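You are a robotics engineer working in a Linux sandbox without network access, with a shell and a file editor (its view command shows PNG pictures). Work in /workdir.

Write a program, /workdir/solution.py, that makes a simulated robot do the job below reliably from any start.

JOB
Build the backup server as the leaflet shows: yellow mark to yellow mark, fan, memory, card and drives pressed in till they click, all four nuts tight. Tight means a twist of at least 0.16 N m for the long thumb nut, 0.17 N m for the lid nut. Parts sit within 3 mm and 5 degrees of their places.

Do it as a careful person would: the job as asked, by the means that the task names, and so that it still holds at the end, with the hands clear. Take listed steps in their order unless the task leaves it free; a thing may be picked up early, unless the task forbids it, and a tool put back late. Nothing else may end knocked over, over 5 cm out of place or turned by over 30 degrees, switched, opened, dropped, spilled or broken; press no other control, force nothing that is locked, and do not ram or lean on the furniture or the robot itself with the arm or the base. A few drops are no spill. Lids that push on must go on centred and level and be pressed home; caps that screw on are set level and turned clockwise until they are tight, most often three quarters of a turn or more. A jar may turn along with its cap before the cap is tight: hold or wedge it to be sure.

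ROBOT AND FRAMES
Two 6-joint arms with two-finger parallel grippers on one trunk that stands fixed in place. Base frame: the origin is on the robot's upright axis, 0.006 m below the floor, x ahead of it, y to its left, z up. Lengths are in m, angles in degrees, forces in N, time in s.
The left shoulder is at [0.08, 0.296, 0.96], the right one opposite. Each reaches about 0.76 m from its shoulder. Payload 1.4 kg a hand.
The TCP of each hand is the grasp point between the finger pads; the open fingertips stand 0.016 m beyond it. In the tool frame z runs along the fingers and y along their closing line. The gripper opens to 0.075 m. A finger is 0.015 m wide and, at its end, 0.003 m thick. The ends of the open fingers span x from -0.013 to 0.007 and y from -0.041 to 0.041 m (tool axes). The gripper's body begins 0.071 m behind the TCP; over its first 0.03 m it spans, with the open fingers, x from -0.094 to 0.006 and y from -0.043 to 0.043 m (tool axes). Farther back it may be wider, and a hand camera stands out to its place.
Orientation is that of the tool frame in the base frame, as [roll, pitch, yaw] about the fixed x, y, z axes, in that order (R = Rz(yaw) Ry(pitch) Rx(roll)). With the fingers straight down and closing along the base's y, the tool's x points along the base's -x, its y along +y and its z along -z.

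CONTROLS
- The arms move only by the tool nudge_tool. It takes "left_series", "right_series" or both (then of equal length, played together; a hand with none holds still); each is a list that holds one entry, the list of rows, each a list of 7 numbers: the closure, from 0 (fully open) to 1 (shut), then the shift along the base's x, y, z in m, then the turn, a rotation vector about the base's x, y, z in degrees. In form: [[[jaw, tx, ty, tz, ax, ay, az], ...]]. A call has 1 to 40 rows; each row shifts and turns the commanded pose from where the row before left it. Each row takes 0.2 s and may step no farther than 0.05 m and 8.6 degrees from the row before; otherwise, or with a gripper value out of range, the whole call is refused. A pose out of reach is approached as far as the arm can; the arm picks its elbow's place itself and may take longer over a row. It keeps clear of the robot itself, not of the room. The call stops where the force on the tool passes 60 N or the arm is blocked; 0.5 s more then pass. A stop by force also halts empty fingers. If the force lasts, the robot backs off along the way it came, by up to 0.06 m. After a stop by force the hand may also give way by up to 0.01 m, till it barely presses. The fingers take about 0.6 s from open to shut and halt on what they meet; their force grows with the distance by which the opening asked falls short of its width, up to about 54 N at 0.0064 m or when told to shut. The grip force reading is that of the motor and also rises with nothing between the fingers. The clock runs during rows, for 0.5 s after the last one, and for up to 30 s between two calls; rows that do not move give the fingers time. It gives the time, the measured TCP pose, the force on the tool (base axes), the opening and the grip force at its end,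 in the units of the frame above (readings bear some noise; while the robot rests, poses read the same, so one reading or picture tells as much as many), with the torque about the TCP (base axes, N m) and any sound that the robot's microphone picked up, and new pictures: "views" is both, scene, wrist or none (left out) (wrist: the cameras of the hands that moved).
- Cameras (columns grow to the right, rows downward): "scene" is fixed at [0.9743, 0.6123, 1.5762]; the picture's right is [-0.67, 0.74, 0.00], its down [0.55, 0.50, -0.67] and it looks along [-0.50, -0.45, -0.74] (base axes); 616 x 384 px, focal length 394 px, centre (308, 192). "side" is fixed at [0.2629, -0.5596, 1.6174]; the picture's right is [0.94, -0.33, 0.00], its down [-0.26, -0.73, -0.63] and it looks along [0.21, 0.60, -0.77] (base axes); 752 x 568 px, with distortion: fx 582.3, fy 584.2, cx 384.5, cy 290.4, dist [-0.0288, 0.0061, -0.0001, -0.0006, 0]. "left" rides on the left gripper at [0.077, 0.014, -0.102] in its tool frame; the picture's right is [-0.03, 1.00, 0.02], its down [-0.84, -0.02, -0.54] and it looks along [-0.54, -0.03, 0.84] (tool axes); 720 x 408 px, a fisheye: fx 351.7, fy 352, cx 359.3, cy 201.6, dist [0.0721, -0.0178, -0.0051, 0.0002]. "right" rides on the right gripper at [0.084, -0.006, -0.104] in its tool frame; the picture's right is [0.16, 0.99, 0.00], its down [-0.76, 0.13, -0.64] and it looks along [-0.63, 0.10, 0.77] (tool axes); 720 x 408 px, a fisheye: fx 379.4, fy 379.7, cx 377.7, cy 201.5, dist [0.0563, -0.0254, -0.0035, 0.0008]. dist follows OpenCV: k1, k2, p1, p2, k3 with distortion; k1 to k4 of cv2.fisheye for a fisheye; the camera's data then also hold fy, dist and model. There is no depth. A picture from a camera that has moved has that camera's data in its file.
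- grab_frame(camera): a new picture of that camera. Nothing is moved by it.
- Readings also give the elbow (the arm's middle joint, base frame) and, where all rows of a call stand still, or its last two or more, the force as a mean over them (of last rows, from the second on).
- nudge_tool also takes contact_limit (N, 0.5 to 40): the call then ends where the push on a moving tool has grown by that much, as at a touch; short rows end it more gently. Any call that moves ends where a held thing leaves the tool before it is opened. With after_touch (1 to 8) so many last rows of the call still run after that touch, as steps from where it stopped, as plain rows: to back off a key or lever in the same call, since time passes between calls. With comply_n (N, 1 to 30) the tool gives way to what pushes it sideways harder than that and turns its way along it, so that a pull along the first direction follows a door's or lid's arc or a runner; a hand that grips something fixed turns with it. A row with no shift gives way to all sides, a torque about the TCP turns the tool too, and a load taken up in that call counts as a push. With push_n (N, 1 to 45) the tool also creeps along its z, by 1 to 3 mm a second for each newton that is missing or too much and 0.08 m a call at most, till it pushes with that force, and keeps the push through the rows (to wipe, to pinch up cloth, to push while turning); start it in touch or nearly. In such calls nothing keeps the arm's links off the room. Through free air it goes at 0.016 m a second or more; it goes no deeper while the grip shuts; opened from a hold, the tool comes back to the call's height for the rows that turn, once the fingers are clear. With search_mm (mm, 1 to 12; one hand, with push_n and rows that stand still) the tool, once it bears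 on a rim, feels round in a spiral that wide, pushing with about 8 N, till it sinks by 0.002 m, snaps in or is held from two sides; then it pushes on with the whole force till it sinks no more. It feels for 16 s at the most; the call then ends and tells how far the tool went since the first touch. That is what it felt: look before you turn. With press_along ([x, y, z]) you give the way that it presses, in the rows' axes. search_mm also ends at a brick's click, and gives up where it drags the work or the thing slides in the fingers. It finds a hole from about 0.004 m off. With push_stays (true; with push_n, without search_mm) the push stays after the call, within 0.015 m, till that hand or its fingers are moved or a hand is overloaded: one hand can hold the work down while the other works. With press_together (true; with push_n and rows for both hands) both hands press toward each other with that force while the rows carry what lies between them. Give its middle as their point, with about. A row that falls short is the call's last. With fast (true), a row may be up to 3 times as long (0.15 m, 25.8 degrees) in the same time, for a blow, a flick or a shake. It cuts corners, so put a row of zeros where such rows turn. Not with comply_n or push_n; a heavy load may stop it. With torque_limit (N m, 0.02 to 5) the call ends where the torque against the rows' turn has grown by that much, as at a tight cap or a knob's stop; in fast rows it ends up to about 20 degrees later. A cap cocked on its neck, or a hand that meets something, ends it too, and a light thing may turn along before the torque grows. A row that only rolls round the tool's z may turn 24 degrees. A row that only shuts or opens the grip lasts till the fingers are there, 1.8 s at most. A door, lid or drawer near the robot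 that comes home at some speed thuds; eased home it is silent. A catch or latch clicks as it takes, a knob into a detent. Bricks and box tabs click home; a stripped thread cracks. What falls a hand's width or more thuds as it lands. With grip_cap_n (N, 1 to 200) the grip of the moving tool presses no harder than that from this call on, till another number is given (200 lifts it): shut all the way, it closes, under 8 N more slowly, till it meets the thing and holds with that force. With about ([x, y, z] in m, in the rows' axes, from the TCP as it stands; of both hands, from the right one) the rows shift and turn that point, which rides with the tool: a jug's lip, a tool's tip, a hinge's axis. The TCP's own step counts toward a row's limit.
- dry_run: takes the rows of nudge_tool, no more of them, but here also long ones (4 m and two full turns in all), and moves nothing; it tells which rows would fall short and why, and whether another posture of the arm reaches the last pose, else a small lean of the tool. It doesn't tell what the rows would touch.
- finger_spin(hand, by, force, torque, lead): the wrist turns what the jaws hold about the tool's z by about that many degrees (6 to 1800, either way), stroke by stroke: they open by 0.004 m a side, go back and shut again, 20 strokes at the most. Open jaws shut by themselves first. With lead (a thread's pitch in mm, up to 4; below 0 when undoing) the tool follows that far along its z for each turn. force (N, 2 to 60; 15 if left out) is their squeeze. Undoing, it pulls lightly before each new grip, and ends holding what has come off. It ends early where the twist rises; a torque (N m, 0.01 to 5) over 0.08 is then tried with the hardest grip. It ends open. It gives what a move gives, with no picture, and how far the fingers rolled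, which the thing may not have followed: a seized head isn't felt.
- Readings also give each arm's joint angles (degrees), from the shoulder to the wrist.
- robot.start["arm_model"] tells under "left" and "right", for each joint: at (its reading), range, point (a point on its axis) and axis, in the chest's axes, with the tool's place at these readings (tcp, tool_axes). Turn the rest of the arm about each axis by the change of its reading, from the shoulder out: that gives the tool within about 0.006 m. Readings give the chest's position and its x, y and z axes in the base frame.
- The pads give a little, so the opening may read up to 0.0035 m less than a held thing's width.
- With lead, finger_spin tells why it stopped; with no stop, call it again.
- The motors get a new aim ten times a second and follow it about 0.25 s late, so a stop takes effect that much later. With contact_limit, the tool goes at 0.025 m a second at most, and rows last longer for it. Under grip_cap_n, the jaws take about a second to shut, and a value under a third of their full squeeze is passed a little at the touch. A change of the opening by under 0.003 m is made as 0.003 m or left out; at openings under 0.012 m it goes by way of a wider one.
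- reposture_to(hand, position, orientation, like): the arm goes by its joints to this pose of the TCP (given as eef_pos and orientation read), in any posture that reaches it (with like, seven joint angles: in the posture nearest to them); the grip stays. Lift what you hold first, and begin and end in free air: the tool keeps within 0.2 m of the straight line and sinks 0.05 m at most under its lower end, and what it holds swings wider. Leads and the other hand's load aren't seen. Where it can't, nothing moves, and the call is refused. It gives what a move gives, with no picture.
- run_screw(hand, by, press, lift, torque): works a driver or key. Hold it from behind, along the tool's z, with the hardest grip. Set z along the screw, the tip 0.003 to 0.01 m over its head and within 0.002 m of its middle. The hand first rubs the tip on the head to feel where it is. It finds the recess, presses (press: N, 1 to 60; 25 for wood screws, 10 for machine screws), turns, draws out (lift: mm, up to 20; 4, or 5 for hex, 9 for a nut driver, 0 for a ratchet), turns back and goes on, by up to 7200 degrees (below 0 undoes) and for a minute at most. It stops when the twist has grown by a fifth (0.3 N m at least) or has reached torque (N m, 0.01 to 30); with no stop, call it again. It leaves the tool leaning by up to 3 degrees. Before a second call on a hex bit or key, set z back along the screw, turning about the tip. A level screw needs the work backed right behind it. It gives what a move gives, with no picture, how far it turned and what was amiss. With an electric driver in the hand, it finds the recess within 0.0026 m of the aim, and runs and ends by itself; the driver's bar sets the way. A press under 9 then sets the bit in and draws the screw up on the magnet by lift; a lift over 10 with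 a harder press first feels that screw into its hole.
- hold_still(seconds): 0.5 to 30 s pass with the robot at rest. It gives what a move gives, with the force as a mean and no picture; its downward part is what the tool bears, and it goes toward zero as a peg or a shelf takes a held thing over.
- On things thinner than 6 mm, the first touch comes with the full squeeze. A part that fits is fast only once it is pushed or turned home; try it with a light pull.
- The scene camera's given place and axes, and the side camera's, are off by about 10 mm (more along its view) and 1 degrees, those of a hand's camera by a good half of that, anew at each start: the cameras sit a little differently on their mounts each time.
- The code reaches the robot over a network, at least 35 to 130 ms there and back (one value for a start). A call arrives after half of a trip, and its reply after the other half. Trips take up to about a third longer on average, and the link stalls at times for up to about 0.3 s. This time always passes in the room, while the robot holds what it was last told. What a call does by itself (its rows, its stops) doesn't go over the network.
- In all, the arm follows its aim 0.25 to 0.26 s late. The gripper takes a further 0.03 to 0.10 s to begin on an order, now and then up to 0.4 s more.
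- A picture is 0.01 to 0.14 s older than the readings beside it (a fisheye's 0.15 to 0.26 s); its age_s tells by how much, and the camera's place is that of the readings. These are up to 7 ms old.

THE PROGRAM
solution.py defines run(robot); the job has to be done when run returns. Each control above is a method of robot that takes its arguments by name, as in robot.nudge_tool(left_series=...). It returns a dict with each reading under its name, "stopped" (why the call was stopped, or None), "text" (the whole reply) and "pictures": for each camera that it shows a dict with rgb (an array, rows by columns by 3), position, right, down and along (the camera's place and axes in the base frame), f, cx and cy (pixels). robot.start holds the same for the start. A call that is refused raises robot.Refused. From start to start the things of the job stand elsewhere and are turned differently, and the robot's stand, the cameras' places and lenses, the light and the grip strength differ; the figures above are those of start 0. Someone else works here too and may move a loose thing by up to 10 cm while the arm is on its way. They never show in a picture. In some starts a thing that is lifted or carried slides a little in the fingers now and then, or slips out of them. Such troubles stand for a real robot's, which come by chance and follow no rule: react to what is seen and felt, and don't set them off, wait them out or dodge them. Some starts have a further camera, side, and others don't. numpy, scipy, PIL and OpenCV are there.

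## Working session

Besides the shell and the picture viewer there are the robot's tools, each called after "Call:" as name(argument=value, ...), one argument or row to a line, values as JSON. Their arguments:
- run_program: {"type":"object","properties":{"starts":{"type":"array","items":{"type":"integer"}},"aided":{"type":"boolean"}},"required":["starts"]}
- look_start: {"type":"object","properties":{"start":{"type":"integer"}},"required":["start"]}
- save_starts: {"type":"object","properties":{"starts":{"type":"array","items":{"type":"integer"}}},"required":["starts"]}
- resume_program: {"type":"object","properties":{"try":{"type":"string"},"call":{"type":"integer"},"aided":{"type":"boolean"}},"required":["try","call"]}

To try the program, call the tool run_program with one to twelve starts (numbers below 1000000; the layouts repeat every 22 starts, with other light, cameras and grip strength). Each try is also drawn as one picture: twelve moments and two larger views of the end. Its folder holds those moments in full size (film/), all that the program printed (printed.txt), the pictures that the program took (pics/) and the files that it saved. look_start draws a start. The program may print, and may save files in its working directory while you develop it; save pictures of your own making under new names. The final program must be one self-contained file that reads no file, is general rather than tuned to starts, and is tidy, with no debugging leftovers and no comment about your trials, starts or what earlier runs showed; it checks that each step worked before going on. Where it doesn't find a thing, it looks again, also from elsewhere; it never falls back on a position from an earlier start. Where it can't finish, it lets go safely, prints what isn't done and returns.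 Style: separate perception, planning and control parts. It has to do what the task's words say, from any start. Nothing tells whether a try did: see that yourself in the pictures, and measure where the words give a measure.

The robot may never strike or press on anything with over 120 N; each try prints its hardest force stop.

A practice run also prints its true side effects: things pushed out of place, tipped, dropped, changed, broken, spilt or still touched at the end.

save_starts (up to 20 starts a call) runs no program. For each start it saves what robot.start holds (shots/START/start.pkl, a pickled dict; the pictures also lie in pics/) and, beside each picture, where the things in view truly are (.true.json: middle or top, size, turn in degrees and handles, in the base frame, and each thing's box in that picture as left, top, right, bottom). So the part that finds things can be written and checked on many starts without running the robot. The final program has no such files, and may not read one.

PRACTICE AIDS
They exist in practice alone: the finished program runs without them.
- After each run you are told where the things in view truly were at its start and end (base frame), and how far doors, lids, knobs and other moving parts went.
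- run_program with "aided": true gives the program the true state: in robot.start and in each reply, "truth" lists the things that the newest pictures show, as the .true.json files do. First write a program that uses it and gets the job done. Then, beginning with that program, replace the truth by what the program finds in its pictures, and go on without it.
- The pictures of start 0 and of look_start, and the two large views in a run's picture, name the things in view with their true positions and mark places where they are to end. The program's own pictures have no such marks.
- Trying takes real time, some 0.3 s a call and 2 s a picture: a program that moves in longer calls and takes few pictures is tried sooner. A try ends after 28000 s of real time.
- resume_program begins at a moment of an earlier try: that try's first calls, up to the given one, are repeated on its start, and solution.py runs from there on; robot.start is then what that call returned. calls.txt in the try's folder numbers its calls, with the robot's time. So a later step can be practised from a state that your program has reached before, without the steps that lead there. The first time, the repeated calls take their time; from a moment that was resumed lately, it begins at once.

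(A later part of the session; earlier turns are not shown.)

```bash
cd /workdir; cat src/l_rig.py src/o_fitting.py src/p_nuts.py
```

```text
# =============================================================================
# Control: moving the arms and the fingers
# =============================================================================

MOST_ROWS = 40
JOINT_STIFFNESS = np.array([1.4, 1.3, 1.5, 0.19, 0.19, 0.19])  # N m for a degree
MOST_SAG = np.array([1.3, 1.8, 2.8, 1.8, 1.5, 1.5])
TO_ROW = np.repeat([1, 180 / np.pi], 3)
FULL_GRIP = 200


class Rig:
    """The robot's controls. Poses given to it are true ones; it allows for sag and for the readings' errors."""

    def __init__(self, robot, scene):
        self.robot, self.scene = robot, scene
        self.closure = {arm: 0.0 for arm in scene.arms}
        self.command = {arm: arm.reading for arm in scene.arms}
        self.sag = {arm: np.zeros(6) for arm in scene.arms}
        self.clicked = self.fell_short = False

    def nudge(self, steps, **options):
        """One call with each arm's steps. The robot leaves out what follows a row that it cannot finish.

        A stop leaves the command at the farthest pose reached, from which the arm may then spring back."""
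        series = {arm.name + '_series': [np.insert(own * TO_ROW, 0, self.closure[arm], axis=1).tolist()]
                  for arm, own in steps.items()}
        before = {arm: arm.reading for arm in steps}
        try:
            reply = self.robot.nudge_tool(**series, **options)
        except self.robot.Refused as refusal:
            raise Setback(f'the robot refuses a move ({refusal})') from refusal
        self.scene.read(reply)
        for sound in re.findall('snap|click|pop', ' '.join(re.findall('heard.*', reply['text']))):
            self.clicked = sound != 'pop'
        shortfall = re.search(r'(\w+) hand out of reach.*?row (\d+).*?short by ([\d.]+) m', reply['text'])
        self.fell_short = bool(shortfall)
        for arm, own in steps.items():
            if shortfall:
                own = own[:int(shortfall[2])].copy()
                own[-1] *= 1 - (shortfall[1] == arm.name) * min(1, float(shortfall[3]) / (norm(own[-1, :3]) + 1e-6))
            self.command[arm] = reduce(stepped, own, self.command[arm])
            if reply['stopped']:
                self.command[arm] = max(arm.reading, before[arm], key=lambda pose: pose[:3, 3] @ own[:, :3].sum(0))
                self.sag[arm] = np.zeros(6)
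        if reply['stopped']:
            raise Setback(reply['stopped'].split(';')[0])
        return reply

    def play(self, commands, stride=0.04, **options):
        """Takes the commands of one arm or both through poses, in rows no longer than the stride."""
        steps = np.zeros((len(commands), max(len(poses) for poses in commands.values()), 6))
        for own, (arm, poses) in zip(steps, commands.items()):
            own[:len(poses)] = steps_through([self.command[arm], *poses])
        widest = np.radians(16 if options.get('fast') else min(8.2, 1000 * stride))
        shares = np.maximum(norm(steps[..., :3]) / stride, norm(steps[..., 3:]) / widest).max(0).astype(int) + 1
        steps = np.repeat(steps / shares[:, None], shares, axis=1)
        for batch in np.array_split(steps, 1 + (shares.sum() - 1) // MOST_ROWS, axis=1):
            reply = self.nudge(dict(zip(commands, batch)), **options)
            if self.fell_short:
                break
        return reply

    def wait(self, arms, rows=1, **options):
        return self.play({arm: [self.command[arm]] * rows for arm in arms}, **options)

    def sweep(self, arms, stations):
        """Takes cameras through stations high over the table, and gives the replies with their pictures."""
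        replies = []
        for pair in stations:
            goals = {arm: polar_pose(arm, *station) for arm, station in zip(self.scene.arms, pair) if arm in arms}
            self.swing({arm: [arm.linkage.angles, arm.linkage.backward(goal)] for arm, goal in goals.items()})
            replies.append(self.wait(arms, views='wrist'))
        return replies

    def sights(self, arms):
        pictures = self.wait(arms, views='wrist')['pictures']
        return [Sight(self.scene, arm, pictures[arm.name]) for arm in arms]

    def look(self, arms, things):
        """Brings things up to date from new pictures, and gives those that were seen."""
        sights = self.sights(arms)
        return [thing for thing in things if track(sights, thing)]

    def open(self, arm, width=FULL_OPENING, tolerance=MM):
        self.closure[arm] = max(0.0, 1 - width / FULL_OPENING)
        if abs(arm.opening - min(width, FULL_OPENING)) > tolerance:
            self.wait([arm], 2)

    def shut(self, arm, force):
        self.closure[arm] = 1.0
        self.wait([arm], 3, grip_cap_n=force)

    def learn_sag(self, arm):
        """Takes the gap between command and reading, if sag can explain it, as the one at which the tool presses on nothing."""
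        gap = arm.linkage.backward(self.command[arm]) - arm.linkage.angles
        self.sag[arm] = gap / max(1, *abs(gap) / MOST_SAG)

    def commands_for(self, arm, angles):
        """The commands for these angles. An elbow that would be too straight is bent so that the hand stays on its line."""
        angles = angles + self.sag[arm]
        angles = angles + np.maximum(JOINT_LOW[2] - angles[..., 2:3], 0) * (0, -0.49, 1, -0.51, 0, 0)
        return arm.linkage.forward(np.clip(angles, JOINT_LOW, JOINT_HIGH))[0]

    def swing(self, ways):
        """Takes one arm or both through joint angles in free air, gently at both ends."""
        commands = {}
        for arm, stops in ways.items():
            angles = np.vstack([stops[0]] + [joint_line(arm, a, b, 0.028) for a, b in zip(stops, stops[1:])])
            eased = [angles[:2].mean(0), *angles[1:-1], angles[-2:].mean(0), angles[-1]]
            commands[arm] = self.commands_for(arm, np.array(eased))
        self.play(commands)
        for arm in ways:
            self.float(arm)

    def float(self, arm):
        """Learns from an arm that touches nothing where its command truly is."""
        self.learn_sag(arm)
        self.command[arm] = arm.linkage.forward(arm.linkage.angles + self.sag[arm])[0]

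    def travel(self, arm, goal, opening=None):
        """Goes to a pose by a free way. An empty hand can take a new opening: as it goes, if it starts in the open."""
        stops = route(self.scene, arm, goal, opening or 0.0)
        if opening and hand_gaps(arm, np.array([arm.tool.pose] * 3), np.linspace(arm.opening, opening, 3), self.scene.bodies()).min() > 5 * MM:
            self.closure[arm] = max(0.0, 1 - opening / FULL_OPENING)
        self.swing({arm: stops})
        if self.fell_short and norm(step_between(arm.tool.pose, goal)[:3]) > 0.02:
            raise Setback(f'the {arm.name} arm is hindered by the robot itself')
        if opening:
            self.open(arm, opening, 4 * MM)

    def lead(self, paths, stride=0.01, force=np.zeros(3), at=np.zeros(3), **options):
        """Takes one tool or both straight through poses. Held up there, a tool would exert the force at that point."""
        commands = {}
        for arm, poses in paths.items():
            angles = arm.linkage.angles_for(np.array([arm.tool.pose, *poses]) @ inverse(arm.tool.local))
            wound = force @ np.degrees(arm.linkage.twists(at)[:3]) / JOINT_STIFFNESS
            turns = angles[1:] - angles[0]
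            idle = (arm.linkage.slack + np.sign(turns) * BACKLASH) * np.minimum(abs(turns) / BACKLASH, 1)
            commands[arm] = self.commands_for(arm, arm.linkage.angles + turns + idle + wound)
        return self.play(commands, stride, **options)

    def haul(self, paths):
        """Leads tools that drag something over the table, and then makes up for how far they trail."""
        self.lead(paths, 0.006)
        aims = {arm: poses[-1] for arm, poses in paths.items()}
        for _ in range(2):
            aims = {arm: stepped(aims[arm], step_between(arm.tool.pose, poses[-1]) * (0.7, 0.7, 0, 0, 0, 0.7))
                    for arm, poses in paths.items()}
            self.lead({arm: [aim] for arm, aim in aims.items()}, 0.006)

    def settle(self, arm, goal, tolerance=0.5 * MM, tries=6):
        """Goes straight to a pose in free air, and makes up for sag and friction till the readings agree."""
        for _ in range(tries):
            if norm(step_between(arm.tool.pose, goal) * (1, 1, 0.5, 0.06, 0.06, 0.06)) > tolerance:
                self.lead({arm: [goal]})
                self.learn_sag(arm)


# =============================================================================
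# Control: fitting a part into its seat
# =============================================================================

TOUCH = 3.0
WEDGED = 3.2 * MM
MOST_BIAS = np.repeat([2 * MM, np.radians(2)], 3)


def offset(place=(0, 0, 0), spin=(0, 0, 0)):
    return np.r_[place, spin].astype(float)


def star_strokes(first, count, radius):
    """Aims that criss-cross a growing circle and turn a part of that radius to and fro."""
    for k in range(first, first + count):
        reach = min(1 + 0.15 * k, 3.2) * MM
        yield offset(reach * turn(Z, 153 * k)[:3, 0], 0.4 * reach * np.sin(1.9 * k) / radius * Z)


class Fitting:
    """A part that goes with a hand, and its seat. Offsets are steps from home, in the frame's axes."""

    def __init__(self, hands, arm, part, seat, twin):
        self.hands, self.rig, self.scene = hands, hands.rig, hands.scene
        self.arm, self.part, self.seat, self.twin = arm, part, seat, twin
        self.entered = seat.entered * MM * self.scene.scale
        self.radius = norm(part.kind.model.corners[:, :2]).max()
        self.across = unit(np.cross(Z, seat.slot))
        self.watchers = [arm]

    @property
    def depth(self):
        """The height at which the part can first touch, or the fingertips if they reach below it."""
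        return self.seat.depth * MM * self.scene.scale - min(0, carry(inverse(self.part.local), BLADE_CORNERS)[:, 2].min() + MM)

    @property
    def is_fast(self):
        """Whether the part sits so fast that lifting it would lift the frame."""
        beside = self.part.kind in THIN and abs(self.offset()[:3] @ self.across) > 3.7 * MM
        return self.seat.clicks and (self.rig.clicked or self.part.kind in ON_EDGE and self.is_below(WEDGED, 7 * MM) and not beside)

    def is_below(self, height, play):
        return self.offset()[2] < height and norm(self.offset()[:2]) < play

    def offset(self):
        return step_between(self.twin, inverse(self.scene.seat_pose(self.seat)) @ self.part.pose)

    def tool_at(self, aim, height):
        return self.scene.seat_pose(self.seat) @ shift(z=height) @ stepped(self.twin, aim) @ inverse(self.part.local)

    def miss(self, aim):
        """How far the part is beside an aim, at its worse end."""
        step = self.offset() - aim
        return norm(step[:2]) + (0 if self.part.kind.round else 0.7 * self.radius * abs(step[5]))

    def look(self):
        """Tells whether both the part and the server were seen."""
        self.part.loosen(self.arm.slip(0.15))
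        self.arm.tool.loosen(doubt((1, 1, 1.6), 0.4))
        self.scene.frame.loosen(doubt((0.2, 0.2, 0), (0, 0, 0.1)))
        try:
            return self.hands.view_server(self.watchers, self.part)
        except Lost:
            return False

    def post_watcher(self):
        """Brings the other hand's camera to the side of the seat."""
        skin, other = self.part.kind.model.skin, self.scene.other(self.arm)
        foot = thinned(skin[skin[:, 2] < skin[:, 2].min() + MM], self.radius / 2)
        foot = (foot + MM * (unit(foot * (1, 1, 0)) - Z)) * self.scene.scale
        posted = self.hands.watch(other, carry(shift(z=self.depth + 5 * MM) @ self.scene.seat_pose(self.seat) @ self.twin, foot))
        self.watchers = [self.arm, other] if posted else [self.arm]

    def come_over(self):
        low = self.tool_at(offset(), self.depth + 0.01)
        self.rig.travel(self.arm, raised(self.arm, low, 0.008 + 0.1 * self.radius, 0.2))
        self.post_watcher()
        self.part.loosen(self.arm.slip(0.7))

    def hover(self, height, tolerance):
        """Holds the part that high over its seat, looking and correcting till it is seen to be there."""
        for _ in range(4):
            if not (self.look() or self.hands.view_server(self.watchers, self.part)):
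                raise Setback(f'the {self.part.kind.name} cannot be seen over its seat')
            uneven = abs(self.offset()[2] - height) + self.radius * norm(self.offset()[3:5])
            if self.miss(offset()) < tolerance and uneven < 2 * tolerance + 1.5 * MM:
                return
            self.rig.settle(self.arm, self.tool_at(offset(), height), 0.6 * tolerance, 4)

    def touch_down(self, aim, height):
        """Lowers the part till it bears lightly on what is at that height."""
        self.rig.lead({self.arm: [self.tool_at(aim, height - 2 * MM)]}, 0.003)
        self.bear(aim, -TOUCH * Z)

    def land(self):
        self.hover(self.depth + 7 * MM + 0.05 * self.radius, 3 * MM)
        self.hover(self.depth + 2 * MM + 0.015 * self.radius, MM)
        self.touch_down(offset(), self.depth)

    def bear(self, aim, force):
        """Leads the part to an offset at its present height, where it presses with a force (the frame's axes)."""
        pose = self.tool_at(aim, self.offset()[2])
        self.rig.lead({self.arm: [pose]}, 0.004, self.scene.frame.pose[:3, :3] @ force, self.part.pose[:3, 3])

    def rub(self, strokes, until):
        """Slides the part about till it has sunk to a height, with as much drag as its friction needs and a light push."""
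        drag, push, bias = 0.6, TOUCH, offset()
        for aim in strokes:
            here = self.offset()
            if here[2] < until or norm(here[:2]) > 6 * MM:
                return
            way = unit((aim - here)[:3] * (1, 1, 0))
            self.bear(aim + bias, drag * way - push * Z)
            push = np.clip(push + 0.4 * (TOUCH - self.arm.force[2]), 2, 8)
            miss = (aim - self.offset())[:3] * (1, 1, 0)
            drag = np.clip(drag + 0.15 * miss @ way / MM, 0, 3)
            bias = np.clip(bias + offset(0.3 * miss), -3 * MM, 3 * MM)

    def sink(self):
        """Takes the part, once it has entered, as far down as it goes under a light push."""
        heights, push = [np.inf, self.offset()[2]], (2.6 if self.part.kind in THIN else 1.5) * TOUCH
        for k in range(14):
            self.bear(self.offset() * (0.7, 0.7, 0, 0, 0, 0.5), 0.5 * turn(Z, 153 * k)[:3, 0] - push * Z)
            heights.append(self.offset()[2])
            if heights[-3] - heights[-1] < 0.7 * MM:
                return

    def feel(self, low_enough):
        """Rubs the part about on the mouth of its seat, looking now and then, and tells whether it has gone in."""
        play = (4 if self.part.kind in ON_EDGE or self.part.kind.round else 2.2) * MM
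        for first in 0, 6, 12:
            self.rub([offset(), *star_strokes(first, 6, self.radius)], self.entered)
            if self.is_below(self.entered, 6 * MM) or self.part.kind in THIN and self.is_below(self.depth, 2 * MM):
                self.sink()
            self.look()
            if self.is_fast or self.is_below(low_enough, play):
                return True
            if not self.is_below(np.inf, 6 * MM) or self.is_below(self.entered, np.inf):
                break
        return False

    def enter(self):
        """Gets the part into its seat; where it doesn't go, lifts it and begins anew. A slot's mouth may be tight."""
        for attempt in range(4):
            self.land()
            if self.feel(self.entered + 0.5 * MM * attempt * (self.part.kind in THIN)):
                return
            self.rig.lead({self.arm: [shift(z=self.depth + 0.014 - self.offset()[2]) @ self.arm.tool.pose]}, 0.005)
        raise Setback(f'the {self.part.kind.name} does not go into its seat')

    def centre(self, aim, tolerance):
        """Lifts the part off and sets it on again till it is seen to bear where it is aimed, across its slot."""
        bias, along = offset(), offset(unit(np.array(self.seat.slot)))
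        for _ in range(4):
            aim = aim * (1 - along) + along * self.offset() * self.is_below(self.entered, 4 * MM)
            if self.miss(aim) > tolerance:
                height = max(self.offset()[2], self.entered - 2 * MM)
                self.rig.lead({self.arm: [self.arm.tool.pose, shift(z=height + 4 * MM - self.offset()[2]) @ self.arm.tool.pose]}, 0.004)
                self.rig.settle(self.arm, self.tool_at(aim + bias, height + 3 * MM), 0.5 * MM)
                if self.miss(aim + bias) < 1.5 * MM:
                    self.touch_down(aim + bias, height)
                self.look()
                bias = np.clip(bias + 0.6 * (aim - self.offset()) * (1, 1, 0, 0, 0, 1), -MOST_BIAS, MOST_BIAS)

    def straighten(self):
        """Sets the part upright in its slot, where it has room to lean."""
        bias = offset()
        for _ in range(3):
            if norm(self.offset()[3:5]) > np.radians(2):
                self.bear(bias, -TOUCH * Z)
                self.look()
                bias -= 0.6 * np.clip(self.offset(), -0.1, 0.1) * (0, 0, 0, 1, 1, 0)

    def press(self):
        if self.hands.press_on(self.arm, carry(self.arm.tool.pose, PADS)):
            self.hands.park(self.scene.other(self.arm))
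            self.hands.press_on(self.arm, carry(self.arm.tool.pose, PADS))
            self.post_watcher()
        self.part.loosen(self.arm.slip(0.6))
        self.look()

    def press_in(self):
        """Presses the part in till it clicks or stands safely; where it doesn't go, tries a little to either side."""
        thin = self.part.kind in THIN
        for aside, tolerance in zip((0, 1.3, -1.3, 0, 2.2, -2.2), (1.8, 1, 1, 1, 1, 1)):
            if thin and not self.is_fast:
                self.centre(offset(aside * MM * self.across), tolerance * MM)
                if not self.is_below(self.depth + 0.3 * MM, 4 * MM):
                    break
            if not self.rig.clicked:
                self.press()
            if thin and self.is_fast:
                self.straighten()
            if self.rig.clicked or (self.is_fast and aside < 0 if thin else self.offset()[2] < self.entered):
                return
        raise Setback(f'the {self.part.kind.name} does not go into its slot')

    def lay(self):
        """Stands the fingertips on the rim of the seat, so that the part between them can drop in."""
        self.land()
        for _ in range(4):
            self.look()
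            if norm(self.offset()[:2]) < 0.5 * MM:
                return
            self.rub([offset()] * 3, -np.inf)


# =============================================================================
# Control: running a nut down its stud
# =============================================================================

PITCH = 0.8 * MM
RUNNING_GRIP = 25
# Twists in N m as read, with the wrist's own friction: where a nut begins to resist, what it has to
# withstand bout after bout while the fingers slip round it, and what it has to withstand but once.
SNUG, FIRM, TIGHT = 0.16, 0.22, 0.36


class Spanner:
    """A hand that turns a nut clockwise, stroke by stroke. Its angles count about the stud."""

    def __init__(self, hands, nut, seat):
        self.hands, self.rig, self.scene = hands, hands.rig, hands.scene
        self.nut, self.seat = nut, seat
        self.hold, self.angles = widest_stroke(self.scene, nut, seat)
        self.arm = self.hold.arm
        self.height = self.seen_height()

    @property
    def grip_point(self):
        return carry(self.arm.tool.pose @ inverse(self.hold.pose), np.array(self.nut.kind.pinches[0].middle) * MM)

    def seen_height(self):
        return (inverse(self.scene.seat_pose(self.seat)) @ self.nut.pose)[2, 3]

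    def tool_at(self, angles):
        return self.scene.seat_pose(self.seat) @ shift(z=max(self.height, 0)) @ turn(Z, angles) @ self.hold.pose

    def twist(self, angles, push, **options):
        """Turns through the angles, bearing down, and gives the twist (N m) that is left against it."""
        self.rig.lead({self.arm: self.tool_at(angles)}, 0.04, -push * Z, self.grip_point, **options)
        return self.arm.torque[2]

    def grip(self, force):
        self.rig.shut(self.arm, force)
        if abs(self.arm.opening - self.hold.width) > 4.5 * MM:
            raise Setback(f'the fingers have missed the {self.nut.kind.name}')

    def swing_back(self, angles):
        self.rig.open(self.arm, self.hold.width + PICK_SPREAD)
        self.rig.lead({self.arm: self.tool_at(angles)}, 0.04, fast=True)
        self.rig.settle(self.arm, self.tool_at(self.angles[0]), 1.5 * MM, 2)

    def stroke(self):
        """Grips lightly, turns as far as the hand can, and lets go. Gives the twist that was met."""
        self.grip(RUNNING_GRIP)
        met = self.twist(self.angles[1:], 2.5, fast=True)
        self.height -= 0.8 * PITCH * np.ptp(self.angles) / 360
        self.swing_back(self.angles[::-1])
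        return met

    def come_on(self):
        self.hands.park(self.scene.other(self.arm))
        self.rig.travel(self.arm, self.tool_at(self.angles[0]) @ shift(z=-APPROACH), self.hold.width + PICK_SPREAD)
        self.hands.view_server([self.arm], self.nut)
        self.height = self.seen_height()
        for back in 0.7 * APPROACH, 0:
            self.rig.settle(self.arm, self.tool_at(self.angles[0]) @ shift(z=-back), MM, 2)

    def bout(self):
        """Twists a little at a time with the hardest grip, while the nut is neither loose nor tight, and gives the twist met.

        The hand bears down so that the frame stays put, and gives up where that turns along and drags it aside."""
        self.grip(FULL_GRIP)
        met, places = [], []
        for angle in np.unique(np.minimum((3, 5, 8, 12, 20, 30, 45, 60), np.ptp(self.angles))):
            met.append(self.twist(self.angles[:1] - angle, 7))
            places.append(self.grip_point[:2])
            dragged = norm(places[-1] - places[0]) > 5 * MM
            if dragged or sum(met[-2:]) > 2 * TIGHT or len(met) > 3 and max(met[-2:]) < SNUG:
                break
        self.rig.lead({self.arm: [self.arm.tool.pose]}, 0.04)
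        self.swing_back(self.angles[0] - np.linspace(angle, 0, 3))
        if max(met) > SNUG:
            self.scene.frame.loosen(ON_TABLE * (1 if dragged else 0.02))
            self.hands.view_server([self.arm])
            self.rig.settle(self.arm, self.tool_at(self.angles[0]), MM, 2)
        return np.mean(met[-2:])

    def run_down(self):
        """Turns the nut till it is tight, or has had many more turns than its stud calls for."""
        self.come_on()
        snug, bouts, tight = self.height < 3 * MM, [], False
        for _ in range(30 + int(2 * self.seat.depth * MM / PITCH * 360 / np.ptp(self.angles))):
            bouts = bouts + [self.bout()] if snug else []
            snug = (max(bouts[-2:]) if snug else self.stroke()) > SNUG
            tight = bool(bouts) and (bouts[-1] > TIGHT or len(bouts) > 6 and np.mean(bouts[-5:]) > FIRM or len(bouts) > 15)
            if tight:
                break
        self.hands.withdraw(self.arm)
        return tight
```

```bash
cd /workdir; cat src/z_job.py; cat dev/logs.py dev/e2.py
```

```text
# =============================================================================
# The job
# =============================================================================

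# Stations of the left and the right camera over the table: bearing, radius, height, tilt, lean and roll.
HALF_SWEEP = [((-5, 0.30, 0.94, -12, 0, 0), (42, 0.33, 0.94, -5, 0, -20)),
              ((0, 0.42, 0.95, 8, -15, 80), (30, 0.46, 0.95, 15, 10, -90)),
              ((0, 0.44, 0.95, 10, 10, -80), (20, 0.44, 0.95, 10, -10, 70))]
SWEEP = np.array([[(-22, 0.36, 0.94, 0, -10, 70)] * 2, *HALF_SWEEP, *(pair[::-1] for pair in HALF_SWEEP[::-1]),
                  [(-40, 0.26, 0.95, -12, 0, 0)] * 2])
TRIES = 7


class Job:
    """The leaflet's steps in their order, each checked before the next."""

    def __init__(self, robot):
        self.scene = Scene(robot.start)
        self.rig = Rig(robot, self.scene)
        self.hands = Hands(self.rig)
        self.sweeps = 0
        self.board_home = None
        self.placed, self.clicked, self.done = {}, dict.fromkeys(SEATS, False), set()

    def look_round(self):
        """Surveys the table with the free hands, each time from other places."""
        free = [arm for arm in self.scene.arms if not arm.load]
        for arm in self.scene.arms if self.scene.frame.found else []:
            self.hands.park(arm)
        for arm in free:
            self.rig.open(arm)
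        change = np.sin(2.2 * self.sweeps) * np.array([(10, 0.02, 0, 8, 0, 25), (-10, 0.02, 0, 8, 0, -25)])
        self.sweeps += 1
        Survey(self.scene, self.rig.sweep(free, np.maximum(SWEEP + change, (-40, 0, 0, -90, -90, -180)))).find_all()

    def find(self, things, sweeps):
        for _ in range(sweeps):
            if not all(thing.found for thing in things):
                self.look_round()

    def bring_frame(self, stage):
        """Slides the frame to where the arms can do a stage, after putting aside what lies in its way."""
        scene, hands = self.scene, self.hands
        self.empty_hands()
        for _ in range(4):
            way = frame_way(scene, stage)
            if not way:
                return
            for part in in_the_way(scene, way):
                hold = way_aside(scene, part, way)[0]
                hands.pick(hold, part)
                hands.set_down(hold.arm, way_aside(scene, part, way, present_hold(hold.arm))[1])
            hands.slide(scene.frame, first_leg(way))

    def bring_board(self, seats):
        """Slides the parts board for a while, if parts for these seats are too far off on it or shut in behind it."""
        board = self.scene.board
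        way = board_way(self.scene, seats) if board.found else []
        if way:
            self.board_home = way[0] if self.board_home is None else self.board_home
            self.hands.slide(board, first_leg(way))

    def return_board(self):
        board = self.scene.board
        for _ in range(2):
            if self.board_home is not None and norm(step_between(board.pose, self.board_home) * (1, 1, 0, 0, 0, 0.1)) > 0.025:
                self.hands.slide(board, [board.pose, self.board_home])

    def fetch(self, seat):
        """Gets a part for the seat into a hand that can seat it, and gives their fitting."""
        scene, hands = self.scene, self.hands
        for _ in range(6):
            if not any(arm.load for arm in scene.arms):
                self.pick_for(seat)
            arm, = (arm for arm in scene.arms if arm.load)
            move = Itinerary(scene, arm.load, seat).from_hold(present_hold(arm))
            if move.action == SEAT:
                return Fitting(hands, arm, arm.load, seat, move.target)
            if move.action is None:
                break
            (hands.hand_over if move.action == HAND_OVER else hands.set_down)(arm, move.target)
        raise Setback(f'the {seat.kind.name} does not come to lie right in a hand')

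    def pick_for(self, seat):
        scene = self.scene
        self.find([part for part in scene.parts if part.kind is seat.kind], 1)
        moves = {part: Itinerary(scene, part, seat).from_rest() for part in scene.loose_parts() if part.kind is seat.kind}
        if not any(move.action for move in moves.values()):
            self.bring_board([seat])
            for part in moves:
                scene.lose(part)
            raise Setback(f'no {seat.kind.name} was within reach')
        part = min(moves, key=lambda part: moves[part].cost)
        self.hands.pick(moves[part].hold, part)

    def fit(self, fitting, *steps):
        """Takes a part through the steps of its fitting, and leaves it in its seat."""
        seat = fitting.seat
        self.rig.clicked = self.clicked[seat]
        try:
            for step in steps:
                step()
        except Setback:
            if not fitting.is_fast:
                raise
        self.placed[seat], self.clicked[seat] = fitting.part, self.rig.clicked and seat.clicks
        self.hands.let_go(fitting.arm, self.scene.frame)
        if seat.kind in (PROCESSOR, SINK, LID):
            lying = stepped(fitting.twin, np.clip(fitting.offset(), -0.02, 0.02) * (1, 1, 0, 0, 0, 1))
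            fitting.part.put(self.scene.frame, self.scene.seat_pose(seat) @ lying, doubt((1.5, 1.5, 0.7), (0.4, 0.4, 1.5)))
        self.clicked[seat] &= self.rig.clicked
        self.inspect(seat, fitting.watchers)

    def place(self, seat):
        """Puts a part into a seat. One that already stands there, and may be fast, is left in it."""
        self.clicked[seat] = False
        for part in self.scene.loose_parts():
            if part.kind is seat.kind and (seat.clicks or part.kind.round) and self.is_in(seat, part):
                self.placed[seat] = part
                return part.ride_on(self.scene.frame, doubt(1, 2))
        fitting = self.fetch(seat)
        fitting.come_over()
        steps = [fitting.lay] if seat.kind is PROCESSOR else [fitting.enter] + [fitting.press_in] * seat.clicks
        self.fit(fitting, *steps)

    def press_again(self, seat):
        """Takes a new hold on a thin part where it stands, to set it upright and press it in."""
        part = self.placed[seat]
        if not np.isfinite(Itinerary(self.scene, part, seat).least):
            self.bring_frame([seat])
        hold = Itinerary(self.scene, part, seat).best_hold()
        self.hands.take(hold, part)
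        del self.placed[seat]
        fitting = Fitting(self.hands, hold.arm, part, seat, np.eye(4))
        self.fit(fitting, fitting.post_watcher, fitting.look, fitting.straighten, fitting.press, fitting.press_in)

    def errors(self, seat, part):
        """How far a part is from home: sideways, upwards, and in degrees."""
        home = self.scene.seat_pose(seat)
        step = step_between(home, part.pose)
        return norm(step[:2]), step[2], part.kind.apart(home, part.pose)

    def is_in(self, seat, part):
        aside, height, angle = self.errors(seat, part)
        return aside < 4.5 * MM and height < (seat.entered + 2) * MM and angle < 20

    def is_home(self, seat):
        aside, height, angle = self.errors(seat, self.placed[seat])
        return (self.clicked[seat] if seat.clicks else aside < 3 * MM and height < 2.8 * MM) and (angle < 4 or seat.kind.round)

    def inspect(self, seat, arms, felt=False):
        """Looks at the part in a seat; one that has come out counts as loose again. One that has clicked can at most lean."""
        scene, part = self.scene, self.placed[seat]
        if self.clicked[seat]:
            part.put(scene.frame, scene.seat_pose(seat), doubt((0.7, 0.7, 1.2), 0.8 + 4 * unit(np.array(seat.slot))))
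            if part.kind in THIN:
                self.hands.examine(arms, part)
            return
        seen = self.hands.examine(arms, part) or felt
        if not (seen and self.is_in(seat, part)):
            del self.placed[seat]
            part.ride_on(scene.table, doubt(2, 5))
            part.parent = part.parent if seen else None
            raise Setback(f'the {part.kind.name} has not stayed in its seat')

    def bed_in(self, seat):
        """Rubs the processor about under the fingertips, so that it drops off the rim of its socket."""
        scene, part = self.scene, self.placed[seat]
        hold = touch_on(scene, part, seat)
        self.hands.touch(hold, part)
        part.ride_on(hold.arm.tool, doubt(0, 0))
        try:
            fitting = Fitting(self.hands, hold.arm, part, seat, np.eye(4))
            fitting.rub(star_strokes(6, 8, fitting.radius), -np.inf)
            self.rig.lead({hold.arm: [hold.arm.tool.pose]})
        finally:
            part.put(scene.frame, scene.seat_pose(seat), doubt(1.5, 2))
        self.hands.withdraw(hold.arm)
        self.rig.open(hold.arm)
        self.inspect(seat, [hold.arm])

    def press_home(self, seat):
        """Presses a part down with the fingertips, towards its higher end."""
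        part = self.placed[seat]
        end = np.array(seat.slot) * MM
        hold = touch_on(self.scene, part, seat, end * np.clip(part.pose[2, :3] @ end / (3 * MM), -0.6, 0.6))
        self.rig.clicked = False
        try:
            self.hands.touch(hold, part)
            self.hands.press_on(hold.arm, carry(hold.arm.tool.pose, FINGERTIPS))
        finally:
            self.clicked[seat] = self.rig.clicked
        self.hands.withdraw(hold.arm)
        part.loosen(doubt((0.5, 0.5, 3), 2))
        self.inspect(seat, [hold.arm])

    def screw_down(self, seat):
        spanner = Spanner(self.hands, self.placed[seat], seat)
        tight = spanner.run_down()
        self.placed[seat].put(self.scene.frame, self.scene.seat_pose(seat), doubt((0.5, 0.5, 1.5 if tight else 5), 1))
        self.inspect(seat, [spanner.arm], felt=True)
        if not tight:
            raise Setback(f'the {seat.kind.name} is not tight yet')

    def install(self, seat):
        if seat in self.done:
            self.done.remove(seat)
            self.inspect(seat, [])
        if seat not in self.placed:
            self.place(seat)
        if seat.kind is PROCESSOR:
            self.bed_in(seat)
        elif seat.kind.round:
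            self.screw_down(seat)
        elif seat.clicks and not self.is_home(seat):
            (self.press_again if seat.kind in THIN else self.press_home)(seat)
        elif not self.is_home(seat):
            self.placed.pop(seat).ride_on(self.scene.table, doubt(1, 2))
        if seat not in self.placed or not self.is_home(seat):
            raise Setback(f'the {seat.kind.name} is not home yet')
        self.done.add(seat)

    def recover(self):
        """Gets the hands into free air, and sees what they still hold."""
        for arm in self.scene.arms:
            with suppress(Setback):
                if not arm.load:
                    self.rig.open(arm, arm.opening + RELEASE_SPREAD)
                if arm.tool.pose[2, 3] < self.scene.table.pose[2, 3] + 0.16:
                    self.rig.lead({arm: [raised(arm, arm.tool.pose, 0.035, 0)]})
                if arm.load:
                    self.hands.check_load(arm)

    def empty_hands(self):
        """Sets down in the open what the hands hold."""
        for arm in self.scene.arms:
            if arm.load:
                self.hands.set_down(arm, way_aside(self.scene, arm.load, [self.scene.frame.pose] * 2, present_hold(arm))[1])

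    def persist(self, step, *arguments, tries=TRIES):
        """Tries a step till it works, taking stock anew now and then, and tells whether it did."""
        lost = False
        for attempt in range(tries):
            self.scene.variety = min(attempt, 3)
            try:
                if attempt % 3 == 2 and any(arm.load and arm.load.kind in DETOURS[STAND] for arm in self.scene.arms):
                    self.empty_hands()
                if lost or attempt and (attempt % 3 == 2 or step != self.install):
                    self.look_round()
                step(*arguments)
                return True
            except (Setback, ValueError) as setback:
                print(f'Setback: {setback}.')
                lost = isinstance(setback, Lost)
                self.recover()
        return False

    def build(self):
        """Goes through the stages. Before the lid goes on, the parts that can be knocked aslant are checked again."""
        self.find(self.scene.things, 2)
        self.find([self.scene.frame], 2)
        for stage in STAGES if self.scene.frame.found else []:
            self.persist(self.bring_frame, stage, tries=4)
            if stage in (SLOTS, BAYS):
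                self.persist(self.bring_board, stage, tries=3)
            if not all(self.persist(self.install, seat) for seat in stage + SLOTS * (stage is BAYS)):
                return
            self.persist(self.return_board, tries=4)

    def finish(self):
        """Lets go, puts the board back, gets the hands clear, and tells what is left undone."""
        for step in self.empty_hands, self.return_board, *(partial(self.hands.park, arm) for arm in self.scene.arms):
            with suppress(Setback):
                step()
        undone = [seat.kind.name for seat in SEATS if seat not in self.done]
        print(f'Not done: {", ".join(undone)}.' if undone else 'The server is built.')


def run(robot):
    job = Job(robot)
    try:
        job.build()
    finally:
        job.finish()
# dev logging by wrapping
def wrap(cls,name):
    def deco(f):
        old=getattr(cls,name); setattr(cls,name,lambda s,*a,**k:f(s,lambda:old(s,*a,**k),*a,**k))
    return deco
D.o=[]; D.bear=[]; D.pics=True
def short(th): return th.kind.name.split()[-1][:5]
@wrap(Sight,'believe')
def _(s,go,node,f,*a,**k):
    if isinstance(node,Thing): D.o.append('%s:%s %.2f/%d d%.1f'%(s.arm.name[0],short(node),f.score,f.count,norm(sb(s.relative(node,1)[0],f.pose)[:3])))
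    return go()
@wrap(Rig,'sights')
def _(s,go,arms):
    D.sights=go(); pickle.dump(s.scene,open('sc_%d.pkl'%D.n,'wb')); return D.sights
@wrap(Rig,'look')
def _(s,go,arms,things):
    D.o=[]; r=go(); say('  #%d look'%D.n,*D.o,*['MISS '+short(t) for t in things if t not in r])
    for si in D.sights: cv2.imwrite('o_%d%s.jpg'%(D.n,si.arm.name[0]),overlay(si,[t for t in things if t.found],k=2)[...,::-1])
    return r
def mmdeg(o): return np.r_[o[:3]*1e3,np.degrees(o[3:])].round(1)
def true_off(sc,part,seat):
    try: return (true_rel(sc,part)-np.r_[seat.place,0,0]).round(1)
    except Exception: return None
def flush():
    if D.bear:
        with open('rub.txt','a') as f: print('#%d'%D.n,'\n',np.array2string(np.array(D.bear).round(1).T,max_line_width=400),file=f)
        say('     strokes',len(D.bear),'z',' '.join('%.1f'%b[2] for b in D.bear)); D.bear=[]
@wrap(Fitting,'look')
def _(s,go):
    flush(); b=mmdeg(s.offset()); r=go(); say('     was',b[:3],'est',mmdeg(s.offset()),'true',true_off(s.scene,s.part,s.seat)); return r
@wrap(Fitting,'bear')
def _(s,go,aim,force):
    go(); D.bear.append(np.r_[mmdeg(s.offset()),aim[:2]*1e3,force[:2],s.arm.force[2]])
@wrap(Hands,'watch')
def _(s,go,arm,points):
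    t=time.process_time(); r=go(); e=arm.camera.pose[:3,3]-points.mean(0); o=s.scene.other(arm).camera.pose[:3,3]-points.mean(0)
    say('  vantage',r,'el %.0f d %.2f apart %.0f cpu %.1f'%(90-angle_between(e,Z),norm(e),angle_between(e,o),time.process_time()-t)); return r
@wrap(Hands,'grip')
def _(s,go,hold,part):
    say('  miss',sb(part.pose@hold.pose,hold.arm.tool.pose).round(1)); go(); say('  width %.1f/%.1f'%(hold.arm.opening*1e3,hold.width*1e3),D.last[hold.arm.name+'_gripper_force'])
@wrap(Rig,'lead')
def _(s,go,paths,stride=0,force=np.zeros(3),*a,**k):
    r=go()
    if norm(force)>8:
        for arm,p in paths.items(): say('     press',force[2],sb(p[-1],arm.tool.pose).round(1),arm.force)
    return r
@wrap(Spanner,'twist')
def _(s,go,angles,push,**k):
    T0=s.arm.torque[2]; r=go(); say('     twist %.0f'%np.ptp(angles),'T %.2f>%.2f'%(T0,r),'lag',sb(s.tool_at(angles[-1]),s.arm.tool.pose).round(1),'h %.1f'%(s.height*1e3),'grip',D.last[s.arm.name+'_gripper_force'],'t',D.t,'F',s.arm.force); return r
_print=print
def print(*a,**k):
    if k: return _print(*a,**k)
    flush(); say('!! #%d'%D.n,*a)
    if isinstance(sys.exc_info()[1],ValueError): say('!! TRACE',traceback.format_exc())
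    if not a[0].startswith('Setback'): _print(*a)
def gs(h): return '%s(lean %.0f off %.0f wedge %.0f)'%(h.arm.name[0],slant(h.pose),1e3*norm(carry(h.pose,FINGERTIPS)[:2]),90-angle_between(h.pose[:3,1],Z))
def true_err(sc,th):
    try:
        f=[t for t in D.truth if t['name']=='server frame'][0]; G=true_poses(f,FRAME,f['size'][0]/.26)[0]@inverse(sc.frame.pose); m=carry(G,th.middle)
        t=min((t for t in D.truth if t['name'].endswith(th.kind.name)),key=lambda t:norm(m-t['centre'])); return round(1e3*norm((m-t['centre'])[:2])),round(angle_between(th.pose[:3,2],Z)),t['tilt']
    except Exception: return 999,0,0
@wrap(Job,'look_round')
def _(s,go):
    go(); E={t:true_err(s.scene,t) if t.found else None for t in s.scene.things}; say('* survey #%d scale %.3f'%(D.n,s.scene.scale),*['%s:%s'%(short(t),e) for t,e in E.items() if not e or e[0]>12 or abs(e[1]-e[2])>9]); checkpoint(s,'survey')
@wrap(Job,'persist')
def _(s,go,step,*a,**k):
    i=step==s.install; n=SEATS.index(a[0]) if i else step.__name__; say('* STEP' if i else '  step',n,a[0].kind.name if i else ''); r=go(); checkpoint(s,'p%s'%n); return r
@wrap(Job,'inspect')
def _(s,go,seat,arms,**k):
    p=s.placed[seat]
    try: go()
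    finally:
        if seat in s.placed: say('* => %s est %.1f %.1f %.1f'%(short(p),*np.array(s.errors(seat,p))*(1e3,1e3,1)),'true',true_off(s.scene,p,seat),'click',s.clicked[seat])
@wrap(Hands,'pick')
def _(s,go,hold,part): say('* pick #%d'%D.n,short(part),gs(hold),'slant %.0f'%slant(part.pose@hold.pose)); go(); say('  in hand',sb(inverse(hold.pose),part.local).round(1))
@wrap(Hands,'hand_over')
def _(s,go,arm,t): say('* hand over #%d'%D.n,gs(t)); go(); say('  in hand',sb(inverse(t.pose),t.arm.load.local).round(1))
@wrap(Hands,'set_down')
def _(s,go,arm,rest): p=arm.load; go(); say('* set down #%d'%D.n,rest[:3,3],'off',sb(rest,p.pose)[:3].round(),true_err(s.scene,p))
@wrap(Hands,'slide')
def _(s,go,th,way): go(); say('* slid #%d'%D.n,short(th),*[np.r_[p[:2,3],heading(p[:,0])] for p in(way[0],way[-1])],'off',sb(way[-1],th.pose).round()[[0,1,5]])
@wrap(Hands,'press_on')
def _(s,go,*a): r=go(); say('  pressed #%d'%D.n,s.rig.clicked,'hindered'*r); return r
@wrap(Fitting,'come_over')
def _(s,go): go(); checkpoint((D.job,s),'ov%d'%SEATS.index(s.seat))
@wrap(Job,'build')
def _(s,go): D.job=s; go()
FAST=eval(open('/workdir/dev/fast.txt').read())
@wrap(Job,'screw_down')
def _(s,go,seat):
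    if SEATS.index(seat) not in FAST: go()
@wrap(Job,'is_home')
def _(s,go,seat): return go() or SEATS.index(seat) in FAST
import sys,glob,os,time; sys.path.insert(0,'/workdir/dev')
os.environ.setdefault('OPENBLAS_NUM_THREADS','1')
from lg import *
cv2.setNumThreads(1)
for _f in sorted(glob.glob('/workdir/src/*.py')): exec(compile(open(_f).read(),_f,'exec'))
np.set_printoptions(precision=2,suppress=True,linewidth=200)
exec(open('/workdir/dev/aid.py').read())
exec(compile(open('/workdir/dev/harness.py').read(),'harness.py','exec'))
SURV=sorted((int(d.split('start')[1])%22,d.split('/')[-1]) for d in glob.glob('/workdir/runs/00[67]_start*'))
```

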